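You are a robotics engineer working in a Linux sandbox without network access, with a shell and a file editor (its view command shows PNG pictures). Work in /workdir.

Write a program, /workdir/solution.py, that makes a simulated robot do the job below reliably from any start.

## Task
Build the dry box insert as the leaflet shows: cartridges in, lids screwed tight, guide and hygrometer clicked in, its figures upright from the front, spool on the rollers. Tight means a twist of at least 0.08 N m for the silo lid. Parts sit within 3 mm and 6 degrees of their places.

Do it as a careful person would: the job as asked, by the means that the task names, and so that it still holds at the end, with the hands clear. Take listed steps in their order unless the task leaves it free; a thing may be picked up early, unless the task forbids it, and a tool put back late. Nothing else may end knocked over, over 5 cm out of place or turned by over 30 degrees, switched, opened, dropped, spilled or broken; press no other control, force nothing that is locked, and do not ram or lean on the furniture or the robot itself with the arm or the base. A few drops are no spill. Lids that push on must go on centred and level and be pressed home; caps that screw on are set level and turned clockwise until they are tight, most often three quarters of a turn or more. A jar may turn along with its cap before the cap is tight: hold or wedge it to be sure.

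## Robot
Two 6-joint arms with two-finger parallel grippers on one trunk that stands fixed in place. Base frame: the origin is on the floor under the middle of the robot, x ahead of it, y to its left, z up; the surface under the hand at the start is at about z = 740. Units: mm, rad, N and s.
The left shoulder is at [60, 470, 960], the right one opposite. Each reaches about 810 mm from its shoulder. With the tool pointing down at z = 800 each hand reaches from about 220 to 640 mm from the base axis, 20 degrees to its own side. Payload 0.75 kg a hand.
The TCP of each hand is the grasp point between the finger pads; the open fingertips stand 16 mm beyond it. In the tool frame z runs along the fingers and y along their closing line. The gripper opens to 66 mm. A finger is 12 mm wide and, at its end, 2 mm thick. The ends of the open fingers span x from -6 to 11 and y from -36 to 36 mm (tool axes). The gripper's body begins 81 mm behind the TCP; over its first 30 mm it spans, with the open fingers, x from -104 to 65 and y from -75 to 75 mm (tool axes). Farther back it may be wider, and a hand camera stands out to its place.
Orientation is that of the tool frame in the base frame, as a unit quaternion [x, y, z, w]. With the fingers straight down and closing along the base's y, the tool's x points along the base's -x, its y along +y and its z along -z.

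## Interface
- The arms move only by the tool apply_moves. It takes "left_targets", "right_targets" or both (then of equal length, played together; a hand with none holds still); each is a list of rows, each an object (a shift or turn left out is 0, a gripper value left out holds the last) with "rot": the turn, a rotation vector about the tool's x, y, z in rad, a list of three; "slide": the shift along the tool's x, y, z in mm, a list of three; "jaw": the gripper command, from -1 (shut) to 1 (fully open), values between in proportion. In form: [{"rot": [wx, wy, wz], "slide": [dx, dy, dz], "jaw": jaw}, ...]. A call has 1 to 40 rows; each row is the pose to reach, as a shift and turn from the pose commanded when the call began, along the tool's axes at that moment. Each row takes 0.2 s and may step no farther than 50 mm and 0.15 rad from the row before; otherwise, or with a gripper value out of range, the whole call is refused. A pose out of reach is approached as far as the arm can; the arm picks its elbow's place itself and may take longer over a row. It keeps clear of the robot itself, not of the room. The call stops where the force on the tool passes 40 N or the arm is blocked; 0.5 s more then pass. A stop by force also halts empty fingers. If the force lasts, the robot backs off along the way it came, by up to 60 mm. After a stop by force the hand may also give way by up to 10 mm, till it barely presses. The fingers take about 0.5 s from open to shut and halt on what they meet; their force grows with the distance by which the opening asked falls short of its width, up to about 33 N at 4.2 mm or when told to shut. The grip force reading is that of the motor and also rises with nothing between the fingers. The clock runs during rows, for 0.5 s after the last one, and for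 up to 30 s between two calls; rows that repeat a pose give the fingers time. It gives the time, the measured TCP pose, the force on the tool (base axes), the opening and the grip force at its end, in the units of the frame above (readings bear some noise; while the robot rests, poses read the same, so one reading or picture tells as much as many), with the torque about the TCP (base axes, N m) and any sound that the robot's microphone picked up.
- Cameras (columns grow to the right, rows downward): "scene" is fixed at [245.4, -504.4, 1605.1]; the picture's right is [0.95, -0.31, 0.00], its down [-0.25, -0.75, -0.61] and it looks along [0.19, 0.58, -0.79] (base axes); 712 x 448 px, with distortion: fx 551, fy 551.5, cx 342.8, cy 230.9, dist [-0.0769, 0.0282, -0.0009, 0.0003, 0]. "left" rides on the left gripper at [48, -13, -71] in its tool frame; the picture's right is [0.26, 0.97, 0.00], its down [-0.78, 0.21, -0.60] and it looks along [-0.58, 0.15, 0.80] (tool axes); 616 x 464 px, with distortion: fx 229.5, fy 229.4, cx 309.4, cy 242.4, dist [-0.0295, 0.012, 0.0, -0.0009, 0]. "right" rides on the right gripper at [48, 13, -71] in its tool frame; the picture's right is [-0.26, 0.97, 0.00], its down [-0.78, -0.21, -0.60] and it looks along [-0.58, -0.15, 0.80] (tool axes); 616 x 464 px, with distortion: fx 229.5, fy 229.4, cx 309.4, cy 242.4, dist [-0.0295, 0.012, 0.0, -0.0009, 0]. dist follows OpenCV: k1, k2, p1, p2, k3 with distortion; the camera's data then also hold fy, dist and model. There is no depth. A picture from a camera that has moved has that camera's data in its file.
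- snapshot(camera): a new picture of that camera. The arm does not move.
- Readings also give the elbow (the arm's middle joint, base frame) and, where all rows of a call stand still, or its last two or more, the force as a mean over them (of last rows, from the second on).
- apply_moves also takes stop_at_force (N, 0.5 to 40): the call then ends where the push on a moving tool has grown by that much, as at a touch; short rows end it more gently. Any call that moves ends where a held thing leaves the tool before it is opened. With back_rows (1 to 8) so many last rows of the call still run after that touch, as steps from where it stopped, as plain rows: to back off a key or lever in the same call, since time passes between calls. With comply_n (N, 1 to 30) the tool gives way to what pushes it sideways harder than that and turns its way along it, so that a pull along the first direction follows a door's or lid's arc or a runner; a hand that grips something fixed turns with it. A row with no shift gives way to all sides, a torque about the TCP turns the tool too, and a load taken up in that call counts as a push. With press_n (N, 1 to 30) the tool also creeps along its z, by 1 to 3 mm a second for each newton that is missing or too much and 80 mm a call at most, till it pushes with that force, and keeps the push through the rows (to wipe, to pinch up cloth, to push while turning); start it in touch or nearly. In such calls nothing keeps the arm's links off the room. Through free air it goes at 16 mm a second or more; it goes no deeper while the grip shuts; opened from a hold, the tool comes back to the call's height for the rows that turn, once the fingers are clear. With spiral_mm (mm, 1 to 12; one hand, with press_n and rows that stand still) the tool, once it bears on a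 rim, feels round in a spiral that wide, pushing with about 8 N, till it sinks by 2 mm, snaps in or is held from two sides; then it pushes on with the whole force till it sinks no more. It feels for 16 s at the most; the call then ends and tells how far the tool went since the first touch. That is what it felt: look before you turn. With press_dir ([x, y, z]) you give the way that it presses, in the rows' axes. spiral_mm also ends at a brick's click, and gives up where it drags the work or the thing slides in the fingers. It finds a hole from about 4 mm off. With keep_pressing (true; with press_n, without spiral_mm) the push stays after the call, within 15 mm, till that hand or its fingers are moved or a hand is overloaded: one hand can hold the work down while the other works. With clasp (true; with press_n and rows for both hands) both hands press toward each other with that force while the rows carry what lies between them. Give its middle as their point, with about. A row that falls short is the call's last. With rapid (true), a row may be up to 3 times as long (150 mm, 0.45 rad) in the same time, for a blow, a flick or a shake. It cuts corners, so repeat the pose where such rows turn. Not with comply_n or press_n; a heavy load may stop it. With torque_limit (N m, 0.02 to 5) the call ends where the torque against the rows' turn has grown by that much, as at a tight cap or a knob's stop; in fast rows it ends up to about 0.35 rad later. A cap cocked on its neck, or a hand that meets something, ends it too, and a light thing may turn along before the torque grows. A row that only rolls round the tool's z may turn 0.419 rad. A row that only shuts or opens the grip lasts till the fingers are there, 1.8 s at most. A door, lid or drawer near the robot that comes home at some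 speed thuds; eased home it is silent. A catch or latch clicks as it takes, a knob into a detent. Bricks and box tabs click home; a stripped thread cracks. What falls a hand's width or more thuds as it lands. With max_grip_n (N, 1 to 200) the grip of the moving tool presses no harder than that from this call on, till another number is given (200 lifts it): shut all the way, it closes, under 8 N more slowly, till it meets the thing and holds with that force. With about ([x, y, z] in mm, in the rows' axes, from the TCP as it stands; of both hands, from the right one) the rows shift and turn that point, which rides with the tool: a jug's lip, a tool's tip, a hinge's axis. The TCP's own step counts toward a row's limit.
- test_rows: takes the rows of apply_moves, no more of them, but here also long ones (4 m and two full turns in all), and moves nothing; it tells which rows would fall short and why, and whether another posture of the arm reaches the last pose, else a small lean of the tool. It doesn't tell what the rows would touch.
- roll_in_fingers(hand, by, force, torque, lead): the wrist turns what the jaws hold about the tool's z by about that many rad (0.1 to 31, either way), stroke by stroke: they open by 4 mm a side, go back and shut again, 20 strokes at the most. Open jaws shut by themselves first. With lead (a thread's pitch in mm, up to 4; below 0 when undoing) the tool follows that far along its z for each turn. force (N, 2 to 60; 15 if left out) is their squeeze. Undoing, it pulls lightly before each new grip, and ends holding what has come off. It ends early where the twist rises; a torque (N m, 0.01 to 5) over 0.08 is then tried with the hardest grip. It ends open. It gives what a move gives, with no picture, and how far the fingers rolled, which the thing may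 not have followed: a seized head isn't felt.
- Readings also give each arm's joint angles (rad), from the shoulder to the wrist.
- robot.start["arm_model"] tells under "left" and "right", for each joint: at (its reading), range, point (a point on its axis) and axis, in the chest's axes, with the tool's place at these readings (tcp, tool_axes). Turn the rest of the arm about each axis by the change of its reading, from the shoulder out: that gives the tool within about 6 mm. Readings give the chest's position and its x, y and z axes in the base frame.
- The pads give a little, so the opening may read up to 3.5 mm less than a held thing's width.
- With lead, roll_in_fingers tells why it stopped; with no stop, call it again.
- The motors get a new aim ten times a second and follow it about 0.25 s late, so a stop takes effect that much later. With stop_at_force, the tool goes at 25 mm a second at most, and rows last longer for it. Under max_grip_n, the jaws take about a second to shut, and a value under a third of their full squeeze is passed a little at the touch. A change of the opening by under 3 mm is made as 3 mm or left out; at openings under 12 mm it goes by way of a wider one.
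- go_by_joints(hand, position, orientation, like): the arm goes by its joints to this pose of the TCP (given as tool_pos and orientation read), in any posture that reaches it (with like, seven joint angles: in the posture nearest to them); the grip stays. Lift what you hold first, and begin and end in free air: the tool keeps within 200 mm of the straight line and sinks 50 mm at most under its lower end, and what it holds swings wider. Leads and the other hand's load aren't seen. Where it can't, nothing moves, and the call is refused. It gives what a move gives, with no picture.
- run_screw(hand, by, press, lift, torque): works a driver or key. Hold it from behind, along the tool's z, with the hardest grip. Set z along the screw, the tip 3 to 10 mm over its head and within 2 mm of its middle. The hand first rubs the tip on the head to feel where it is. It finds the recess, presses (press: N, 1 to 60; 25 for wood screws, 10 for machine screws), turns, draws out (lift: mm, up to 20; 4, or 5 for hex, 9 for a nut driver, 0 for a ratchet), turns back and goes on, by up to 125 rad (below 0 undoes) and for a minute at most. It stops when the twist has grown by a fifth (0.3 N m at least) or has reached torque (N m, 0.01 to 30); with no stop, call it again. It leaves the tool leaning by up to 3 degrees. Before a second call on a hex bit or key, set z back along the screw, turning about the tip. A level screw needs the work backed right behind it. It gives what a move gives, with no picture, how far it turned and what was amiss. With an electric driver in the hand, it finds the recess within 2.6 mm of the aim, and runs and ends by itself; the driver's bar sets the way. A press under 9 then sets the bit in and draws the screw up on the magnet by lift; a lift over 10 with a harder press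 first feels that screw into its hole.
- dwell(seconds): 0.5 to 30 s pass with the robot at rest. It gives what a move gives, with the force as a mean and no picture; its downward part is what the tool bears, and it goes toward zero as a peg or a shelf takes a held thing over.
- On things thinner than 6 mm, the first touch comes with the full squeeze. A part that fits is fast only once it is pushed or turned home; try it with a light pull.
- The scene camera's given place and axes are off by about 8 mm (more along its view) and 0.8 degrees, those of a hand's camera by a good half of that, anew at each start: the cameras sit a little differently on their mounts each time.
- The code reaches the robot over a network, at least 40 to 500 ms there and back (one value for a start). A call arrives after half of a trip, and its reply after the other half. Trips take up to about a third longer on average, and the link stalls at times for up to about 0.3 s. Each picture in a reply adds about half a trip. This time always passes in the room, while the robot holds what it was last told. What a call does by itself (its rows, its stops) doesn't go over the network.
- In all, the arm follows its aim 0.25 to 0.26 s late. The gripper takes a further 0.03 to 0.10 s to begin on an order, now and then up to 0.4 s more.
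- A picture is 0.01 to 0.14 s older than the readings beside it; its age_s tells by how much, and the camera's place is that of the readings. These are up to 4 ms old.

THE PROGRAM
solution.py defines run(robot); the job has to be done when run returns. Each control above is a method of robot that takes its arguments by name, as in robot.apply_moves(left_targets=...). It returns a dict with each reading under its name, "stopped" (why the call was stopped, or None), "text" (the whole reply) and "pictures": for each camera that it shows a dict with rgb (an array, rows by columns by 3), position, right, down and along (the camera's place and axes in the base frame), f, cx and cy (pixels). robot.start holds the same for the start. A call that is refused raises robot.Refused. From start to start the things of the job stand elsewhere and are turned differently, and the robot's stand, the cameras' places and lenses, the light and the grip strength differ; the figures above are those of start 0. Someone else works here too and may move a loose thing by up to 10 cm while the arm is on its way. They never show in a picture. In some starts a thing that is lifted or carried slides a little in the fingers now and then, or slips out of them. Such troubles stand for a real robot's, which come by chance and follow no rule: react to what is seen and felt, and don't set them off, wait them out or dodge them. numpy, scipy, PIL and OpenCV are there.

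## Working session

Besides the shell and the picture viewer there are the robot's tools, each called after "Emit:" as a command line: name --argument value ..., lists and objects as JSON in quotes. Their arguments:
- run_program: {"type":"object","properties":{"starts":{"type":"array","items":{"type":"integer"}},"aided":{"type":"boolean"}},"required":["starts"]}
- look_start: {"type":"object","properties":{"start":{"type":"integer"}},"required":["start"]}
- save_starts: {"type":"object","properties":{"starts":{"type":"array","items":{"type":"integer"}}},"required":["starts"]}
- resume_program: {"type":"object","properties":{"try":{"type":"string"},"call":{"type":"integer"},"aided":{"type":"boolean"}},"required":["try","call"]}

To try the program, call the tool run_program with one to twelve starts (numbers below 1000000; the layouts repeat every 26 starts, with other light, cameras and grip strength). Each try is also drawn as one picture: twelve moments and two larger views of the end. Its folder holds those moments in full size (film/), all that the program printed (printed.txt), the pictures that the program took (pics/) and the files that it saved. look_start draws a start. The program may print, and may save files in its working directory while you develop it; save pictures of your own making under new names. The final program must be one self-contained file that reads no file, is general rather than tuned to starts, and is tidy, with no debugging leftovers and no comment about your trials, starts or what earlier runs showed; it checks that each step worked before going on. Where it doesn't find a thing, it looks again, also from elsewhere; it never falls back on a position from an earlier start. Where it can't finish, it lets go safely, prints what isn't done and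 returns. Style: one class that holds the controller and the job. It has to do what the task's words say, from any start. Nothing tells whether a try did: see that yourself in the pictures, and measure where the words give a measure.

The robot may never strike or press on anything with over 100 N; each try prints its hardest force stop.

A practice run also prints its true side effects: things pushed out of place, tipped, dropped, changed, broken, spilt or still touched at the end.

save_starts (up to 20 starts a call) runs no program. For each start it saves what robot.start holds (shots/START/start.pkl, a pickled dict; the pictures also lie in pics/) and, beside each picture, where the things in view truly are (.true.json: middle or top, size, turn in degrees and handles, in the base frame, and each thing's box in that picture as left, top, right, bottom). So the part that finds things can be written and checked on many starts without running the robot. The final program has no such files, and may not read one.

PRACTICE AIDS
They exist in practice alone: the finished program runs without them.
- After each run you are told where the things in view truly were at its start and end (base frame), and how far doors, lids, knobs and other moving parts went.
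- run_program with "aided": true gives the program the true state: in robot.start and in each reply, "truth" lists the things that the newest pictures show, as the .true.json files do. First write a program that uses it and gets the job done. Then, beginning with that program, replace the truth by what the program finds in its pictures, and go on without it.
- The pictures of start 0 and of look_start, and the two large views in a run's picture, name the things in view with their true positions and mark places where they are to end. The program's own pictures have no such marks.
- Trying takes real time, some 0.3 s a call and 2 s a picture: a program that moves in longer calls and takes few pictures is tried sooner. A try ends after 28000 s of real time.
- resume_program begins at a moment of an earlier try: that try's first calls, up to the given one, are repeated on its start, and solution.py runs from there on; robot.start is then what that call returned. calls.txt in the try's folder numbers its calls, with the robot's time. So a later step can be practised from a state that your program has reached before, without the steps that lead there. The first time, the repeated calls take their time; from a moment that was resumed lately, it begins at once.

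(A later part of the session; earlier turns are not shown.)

View /workdir/v/a.png

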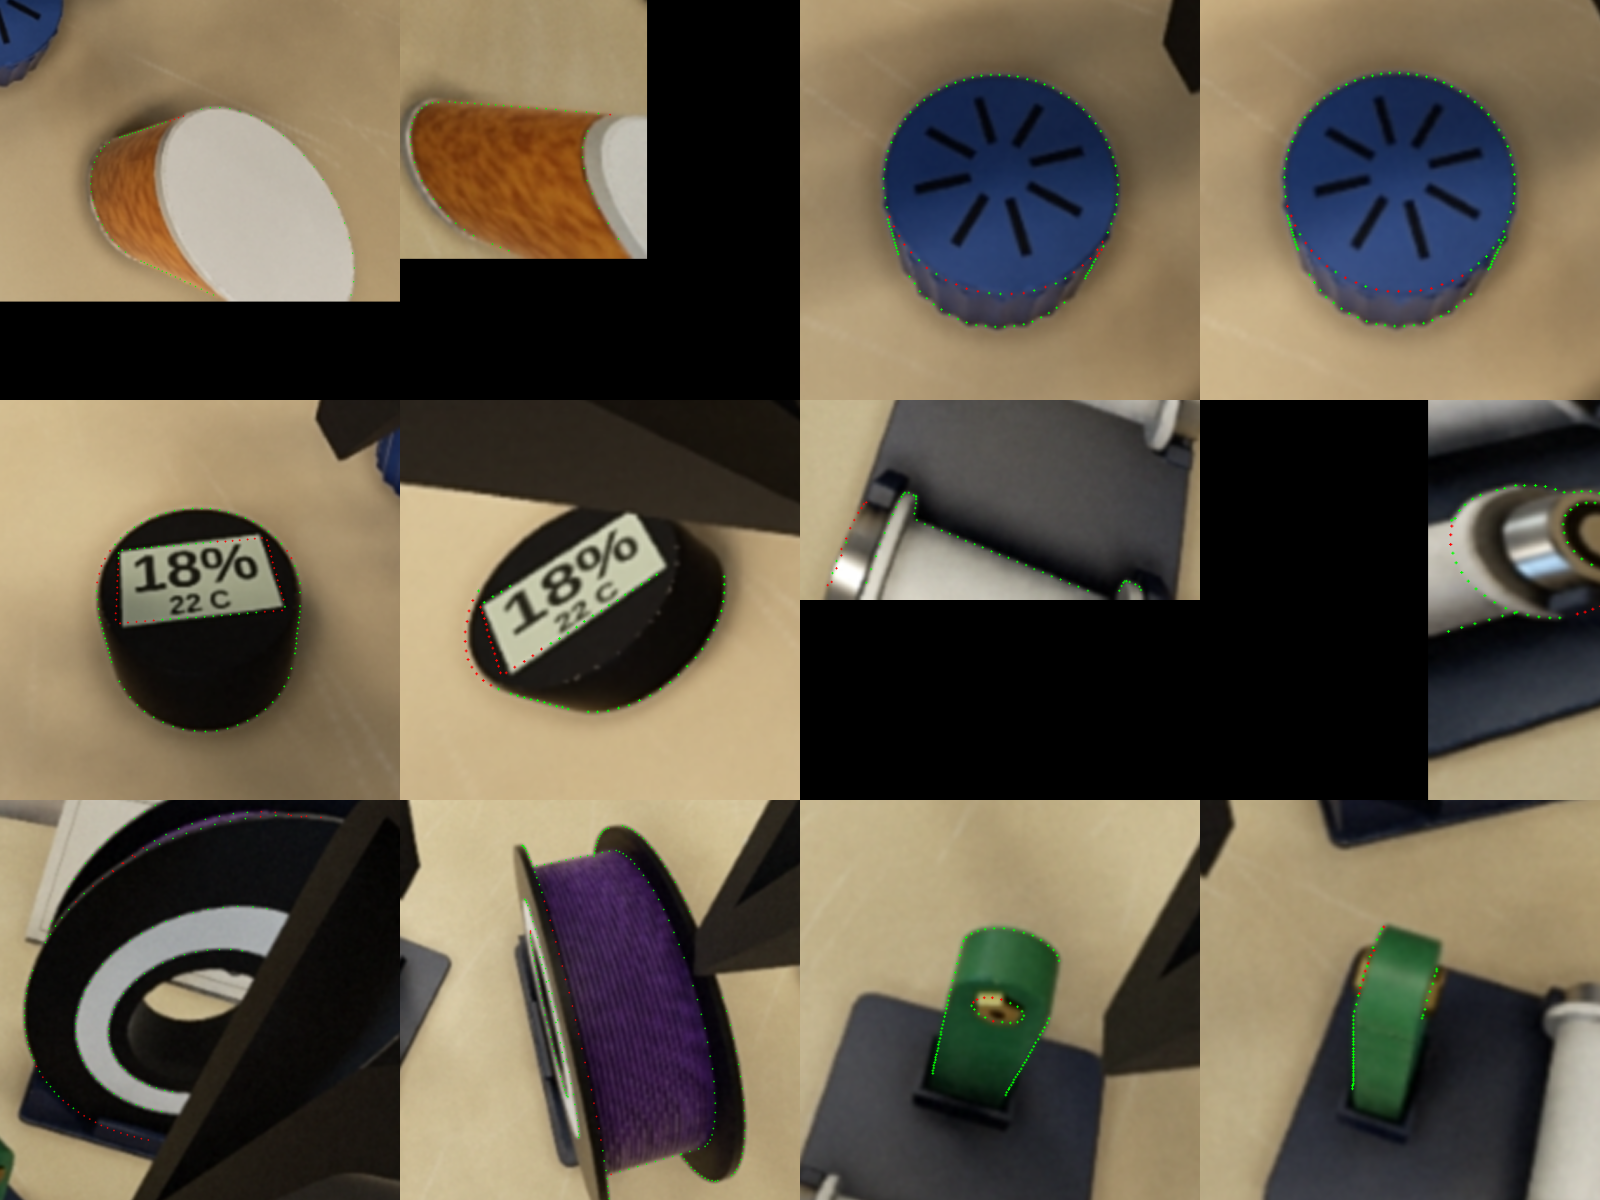

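```bash
cd /workdir; ls; wc -l src/*.py *.py
```

```text
an_err.py
an_err2.py
an_fric.py
chassis.pkl
dev.py
err.pkl
kin.py
m_chassis.py
m_finger.py
m_parts.py
pics
runs
shots
solution.py
src
start0
tools_mont.py
v
vis0.py
xlib.py
   71 src/a_geom.py
   97 src/b_shape.py
  138 src/c_fit.py
   59 src/d_parts.py
   27 an_err.py
   32 an_err2.py
   17 an_fric.py
   59 dev.py
   26 kin.py
   47 m_chassis.py
   48 m_finger.py
   74 m_parts.py
   77 solution.py
    8 tools_mont.py
   25 vis0.py
   43 xlib.py
  848 total
```

```bash
cd /workdir; cat src/a_geom.py src/b_shape.py src/c_fit.py
```

```text
import cv2
import numpy as np
from scipy.spatial import ConvexHull
from scipy.spatial.transform import Rotation

EX, EY, EZ = np.eye(3)


# ---------------------------------------------------------------- poses

def unit(v):
    v = np.asarray(v, float)
    return v / np.maximum(np.linalg.norm(v, axis=-1, keepdims=True), 1e-12)


def rot(vector):
    return cv2.Rodrigues(np.asarray(vector, float))[0]


def rot_vector(matrix):
    return Rotation.from_matrix(matrix).as_rotvec()


def pose(position=(0, 0, 0), axes=None):
    m = np.eye(4)
    m[:3, 3] = position
    if axes is not None:
        m[:3, :3] = axes
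    return m


def flat(x, y, z, yaw=0.0):
    return pose((x, y, z), rot(EZ * yaw))


def inverse(m):
    return pose(-m[:3, :3].T @ m[:3, 3], m[:3, :3].T)


def carry(m, points):
    return np.asarray(points, float) @ m[:3, :3].T + m[:3, 3]


def nudge(step):
    """The pose of a small step: a shift (mm) and a rotation vector."""
    return pose(step[:3], rot(step[3:]))


def gap(a, b):
    """The step from pose a to pose b, in a's axes."""
    d = inverse(a) @ b
    return np.r_[d[:3, 3], rot_vector(d[:3, :3])]


def wrap(angle):
    return (angle + np.pi) % (2 * np.pi) - np.pi


def heading(v):
    return float(np.arctan2(v[1], v[0]))


def level(yaw):
    return np.array([np.cos(yaw), np.sin(yaw), 0.0])


def between(a, b):
    """The smallest rotation that turns direction a into direction b."""
    axis = np.cross(a, b)
    return rot(unit(axis) * np.arctan2(np.linalg.norm(axis), np.dot(a, b)))


# ---------------------------------------------------------------- shapes
# A shape is a dict. Its "edges" are rows of: a point, the normals of the two faces that meet there,
# and two colour weights. The first weight is high on the part where the edge is an outline, the
# second is high on the first face where both faces show. "tubes" and "blocks" are its solids.

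NONE = np.zeros(3)
LIGHT = np.ones(3) / 3
BLUISH = np.array([-0.7, 0.0, 0.7])
PALE = np.array([0.0, 0.0, 1.0])
ORANGE = np.array([1.0, -1.0, -0.1])
BLUE = np.array([-0.8, -0.2, 1.0])
PURPLE = np.array([0.4, -1.0, 0.6])
GREEN = np.array([-1.0, 1.1, -0.1])


def edge_rows(points, first, second, outline, crease):
    points = np.asarray(points, float)
    return np.hstack([np.broadcast_to(np.asarray(v, float), points.shape)
                      for v in (points, first, second, outline, crease)])


def line(a, b, count, first, second, outline=NONE, crease=NONE):
    along = (np.arange(count)[:, None] + 0.5) / count
    return edge_rows(np.add(a, along * np.subtract(b, a)), first, second, outline, crease)


def arc(centre, radius, count, up=1, out=1, outline=NONE, crease=NONE, span=(0, 360)):
    angle = np.radians(span[0] + (span[1] - span[0]) * (np.arange(count) + 0.5) / count)
    radial = np.c_[np.cos(angle), np.sin(angle), np.zeros(count)]
    return edge_rows(np.add(centre, radius * radial), EZ * up, radial * out, outline, crease)


def oblong(x0, x1, y0, y1, z, counts, out=1, outline=NONE, crease=NONE):
    sides = (((x0, y0), (x1, y0), -EY), ((x1, y0), (x1, y1), EX),
             ((x1, y1), (x0, y1), EY), ((x0, y1), (x0, y0), -EX))
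    return np.vstack([line((*a, z), (*b, z), counts[k % 2], EZ, normal * out, outline, crease)
                      for k, (a, b, normal) in enumerate(sides)])


def turned(rows, place):
    axes = place[:3, :3].T
    return np.hstack([carry(place, rows[:, :3]), rows[:, 3:6] @ axes, rows[:, 6:9] @ axes, rows[:, 9:]])


def block(xs, ys, zs):
    return np.array([(x, y, z) for x in xs for y in ys for z in zs], float)


def shape(edges, tubes=(), blocks=(), sides=()):
    """tubes: (x, y, bore radius, radius, bottom, top), along z; blocks: corners of convex solids;
    sides: (x, y, radius, bottom, top, count, weight) of cylinders whose outline is to be used."""
    hulls = [np.unique(ConvexHull(b).equations.round(6), axis=0) for b in blocks]
    most = max([len(h) for h in hulls], default=1)
    planes = np.array([np.resize(h, (most, 4)) for h in hulls]).reshape(-1, most, 4)
    return {"edges": np.vstack(edges), "tubes": np.array(tubes, float).reshape(-1, 6),
            "blocks": list(blocks), "planes": planes, "sides": sides}


def edges_from(form, eye):
    """The shape's edge rows, with the outlines of its cylinders as seen from the eye."""
    rows = [form["edges"]]
    for x, y, radius, z0, z1, count, weight in form["sides"]:
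        to_eye = eye[:2] - (x, y)
        spread = np.arccos(min(radius / max(np.linalg.norm(to_eye), 1e-6), 1.0))
        for side in (-1, 1):
            out = level(heading(to_eye) + side * spread)
            foot = np.array([x, y, 0.0]) + radius * out
            facing = side * np.cross(out, EZ)
            rows.append(line(foot + z0 * EZ, foot + z1 * EZ, count, facing, out, weight, weight))
    return np.vstack(rows)


def hidden(form, eye, points, swell=-0.3):
    """Which points lie behind the shape's solids (grown by swell), seen from the eye."""
    way = points - eye
    out = np.zeros(len(points), bool)
    with np.errstate(divide="ignore", invalid="ignore"):
        if len(form["planes"]):
            normals = form["planes"][..., :3]
            start = normals @ eye + form["planes"][..., 3] - swell
            rate = np.einsum("nk,bpk->nbp", way, normals)
            at = -start / np.where(np.abs(rate) < 1e-9, 1e-9, rate)
            enter = np.where(rate < -1e-9, at, 0).max(2)
            leave = np.where(rate < -1e-9, 1, at).min(2)
            out |= (np.maximum(enter, 0) < np.minimum(leave, 1)).any(1)
        for x, y, bore, radius, z0, z1 in form["tubes"]:
            ends = (np.array([[z0 - swell], [z1 + swell]]) - eye[2]) / way[:, 2]
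            off = eye[:2] - (x, y)
            a, b = (way[:, :2] ** 2).sum(1), way[:, :2] @ off
            root = np.sqrt(b * b - a * (off @ off - (radius + swell) ** 2))
            enter = np.maximum(np.maximum(ends.min(0), 0), (-b - root) / a)
            leave = np.minimum(np.minimum(ends.max(0), 1), (-b + root) / a)
            widest = np.maximum(*[a * t * t + 2 * b * t + off @ off for t in (enter, leave)])
            out |= (enter < leave) & (widest > max(bore - swell, 0) ** 2 * (bore > 0))
    return out


# ---------------------------------------------------------------- pictures

def project(view, points):
    """Pixels of points given in the camera's axes."""
    z = np.maximum(points[..., 2], 1e-3)
    x, y = points[..., 0] / z, points[..., 1] / z
    k1, k2, p1, p2, k3 = view["dist"]
    r = np.minimum(x * x + y * y, 3.5)
    gain = 1 + r * (k1 + r * (k2 + r * k3))
    return np.stack([view["f"] * (x * gain + 2 * p1 * x * y + p2 * (r + 2 * x * x)) + view["cx"],
                     view["fy"] * (y * gain + p1 * (r + 2 * y * y) + 2 * p2 * x * y) + view["cy"]], -1)


def sight(view, pixels):
    """Directions, in the camera's axes, in which pixels look."""
    matrix = np.array([[view["f"], 0, view["cx"]], [0, view["fy"], view["cy"]], [0, 0, 1.0]])
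    plain = cv2.undistortPoints(np.asarray(pixels, float).reshape(-1, 1, 2), matrix, view["dist"])
    return np.c_[plain.reshape(-1, 2), np.ones(len(plain))]


def sample(image, pixels):
    grid = pixels.astype(np.float32).reshape(len(pixels), -1, 2)
    values = cv2.remap(image, grid[..., 0], grid[..., 1], cv2.INTER_LINEAR, borderMode=cv2.BORDER_REPLICATE)
    return values.reshape(pixels.shape[:-1] + image.shape[2:])


def make_view(picture):
    axes = np.array([picture["right"], picture["down"], picture["along"]], float).T
    left, _, right = np.linalg.svd(axes)
    view = {key: float(picture[key]) for key in ("f", "fy", "cx", "cy")}
    view.update(dist=np.array(picture["dist"], float), given=pose(picture["position"], left @ right), cover=[],
                image=cv2.GaussianBlur(np.asarray(picture["rgb"], np.float32), (0, 0), 0.6))
    return view


def shown_edges(view, form, place, cover=(), border=3):
    """The edges of a shape at a place (camera's axes) that show: their row numbers, points,
    directions along them and toward their high side, and colour weights."""
    eye = inverse(place)[:3, 3]
    rows = edges_from(form, eye)
    points, first, second = rows[:, :3], rows[:, 3:6], rows[:, 6:9]
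    look = unit(eye - points)
    face1, face2 = (first * look).sum(1), (second * look).sum(1)
    weights = np.where(((face1 > 0) & (face2 > 0))[:, None], rows[:, 12:], rows[:, 9:12])
    high = np.where((face1 > 0)[:, None], -second, -first)
    seen = carry(place, points)
    pixels = project(view, seen)
    size = view["image"].shape[1::-1]
    keep = (np.maximum(face1, face2) > 0.06) & weights.any(1) & (seen[:, 2] > 10)
    keep &= (pixels > border).all(1) & (pixels < np.subtract(size, border + 1)).all(1)
    index = np.flatnonzero(keep)
    index = index[~hidden(form, eye, points[index])]
    for other, other_place, swell in [*view["cover"], *cover]:
        back = inverse(other_place)
        index = index[~hidden(other, back[:3, 3], carry(back, seen[index]), swell)]
    return index, points[index], np.cross(first, second)[index], high[index], weights[index]


def edge_normals(view, place, points, along, high):
    pixels = project(view, carry(place, points))
    tangent = unit(project(view, carry(place, points + 0.1 * along)) - pixels)
    normal = np.c_[-tangent[:, 1], tangent[:, 0]]
    side = ((project(view, carry(place, points + 0.1 * high)) - pixels) * normal).sum(1)
    return pixels, normal * np.where(side < 0, -1, 1)[:, None]


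def seek_edges(view, pixels, normal, weights, reach):
    """For each edge point, the offset along its normal of the likeliest step in colour, and its height."""
    offsets = np.arange(-reach - 1.5, reach + 1.6, 0.5)
    tangent = np.c_[-normal[:, 1], normal[:, 0]]
    grid = (pixels[:, None, None] + offsets[:, None, None] * normal[:, None, None]
            + np.array([-1.0, 0.0, 1.0])[:, None] * tangent[:, None, None])
    profile = np.einsum("nosc,nc->no", sample(view["image"], grid), weights) / 3
    slope = (profile[:, 4:] + profile[:, 3:-1] - profile[:, 1:-3] - profile[:, :-4]) / 3
    offsets = offsets[2:-2]
    middle = slope[:, 1:-1]
    peaks = np.where((middle >= slope[:, :-2]) & (middle > slope[:, 2:]), np.maximum(middle, 0), 0)
    best = (np.sqrt(peaks) * np.exp(-0.5 * (offsets[1:-1] / reach) ** 2)).argmax(1)
    row = np.arange(len(best))
    before, top, after = slope[row, best], slope[row, best + 1], slope[row, best + 2]
    shift = np.clip(0.5 * (before - after) / np.minimum(before - 2 * top + after, -1e-6), -1, 1)
    return offsets[best + 1] + 0.5 * shift, peaks[row, best]


def pixel_rates(view, place, points, normal):
    """How far each edge point moves along its normal for a small step of the shape, in its own axes."""
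    seen = carry(place, points)
    slant = np.c_[normal, -(normal * seen[:, :2]).sum(1) / seen[:, 2]] * (view["f"] / seen[:, 2:])
    slant = slant @ place[:3, :3]
    return np.c_[slant, np.cross(points, slant)]


def fit_shape(view, form, start, doubt, cover=(), reaches=(8, 6, 4, 3, 2, 2), prior=None):
    """Draws a shape onto the picture's edges. doubt holds the deviations (mm, rad; in the shape's axes)
    of the prior place, or their covariance. Gives a dict: place, the share and count of the shown
    edge points that were met, and the information that they hold on a step of the shape."""
    doubt = np.asarray(doubt, float)
    stiffness = np.linalg.inv(doubt) if doubt.ndim == 2 else np.diag(1 / doubt ** 2)
    prior = start if prior is None else prior
    place = start
    for reach in reaches:
        _, points, along, high, weights = shown_edges(view, form, place, cover)
        if len(points) < 8:
            return {"place": start, "share": 0.0, "count": 0, "shown": len(points), "info": np.zeros((6, 6))}
        pixels, normal = edge_normals(view, place, points, along, high)
        offset, height = seek_edges(view, pixels, normal, weights, reach)
        found = pixels + offset[:, None] * normal
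        trust = np.clip((height - 1.0) / 5.0, 0, 1)
        for scale in (0.5 * reach, 0.3 * reach, 0.2 * reach):
            miss = ((found - project(view, carry(place, points))) * normal).sum(1)
            weight = trust / (1 + (miss / max(scale, 0.6)) ** 2) ** 2
            rates = pixel_rates(view, place, points, normal)
            info = rates.T @ (rates * weight[:, None])
            place = place @ nudge(np.linalg.solve(info + stiffness,
                                                  rates.T @ (weight * miss) + stiffness @ gap(place, prior)))
    met = (np.abs(miss) < 1.0) & (height > 2.0)
    return {"place": place, "share": float(met.mean()), "count": int(met.sum()), "shown": len(met), "info": info}


def slide_shape(view, form, place, reach, cover=()):
    """Coarse search: turns the place about the camera to where, within reach pixels, the edges agree best."""
    _, points, along, high, weights = shown_edges(view, form, place, cover)
    if len(points) < 8:
        return place, 0.0
    pick = slice(None, None, max(1, len(points) // 200))
    pixels, normal = edge_normals(view, place, points[pick], along[pick], high[pick])
    if "soft" not in view:
        view["soft"] = cv2.GaussianBlur(view["image"], (0, 0), 1.2)
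    steps = np.arange(-reach, reach + 1, 2.0)
    shifts = np.stack(np.meshgrid(steps, steps), -1).reshape(-1, 2)
    at = pixels[:, None] + shifts
    rise = sample(view["soft"], at + 1.5 * normal[:, None]) - sample(view["soft"], at - 1.5 * normal[:, None])
    score = np.tanh(np.einsum("nsc,nc->ns", rise, weights[pick]) / 15).mean(0)
    best = (score - 0.03 * (shifts ** 2).sum(1) / reach ** 2).argmax()
    a, b = unit(sight(view, [pixels.mean(0), pixels.mean(0) + shifts[best]]))
    return pose(axes=between(a, b)) @ place, float(score[best])
```

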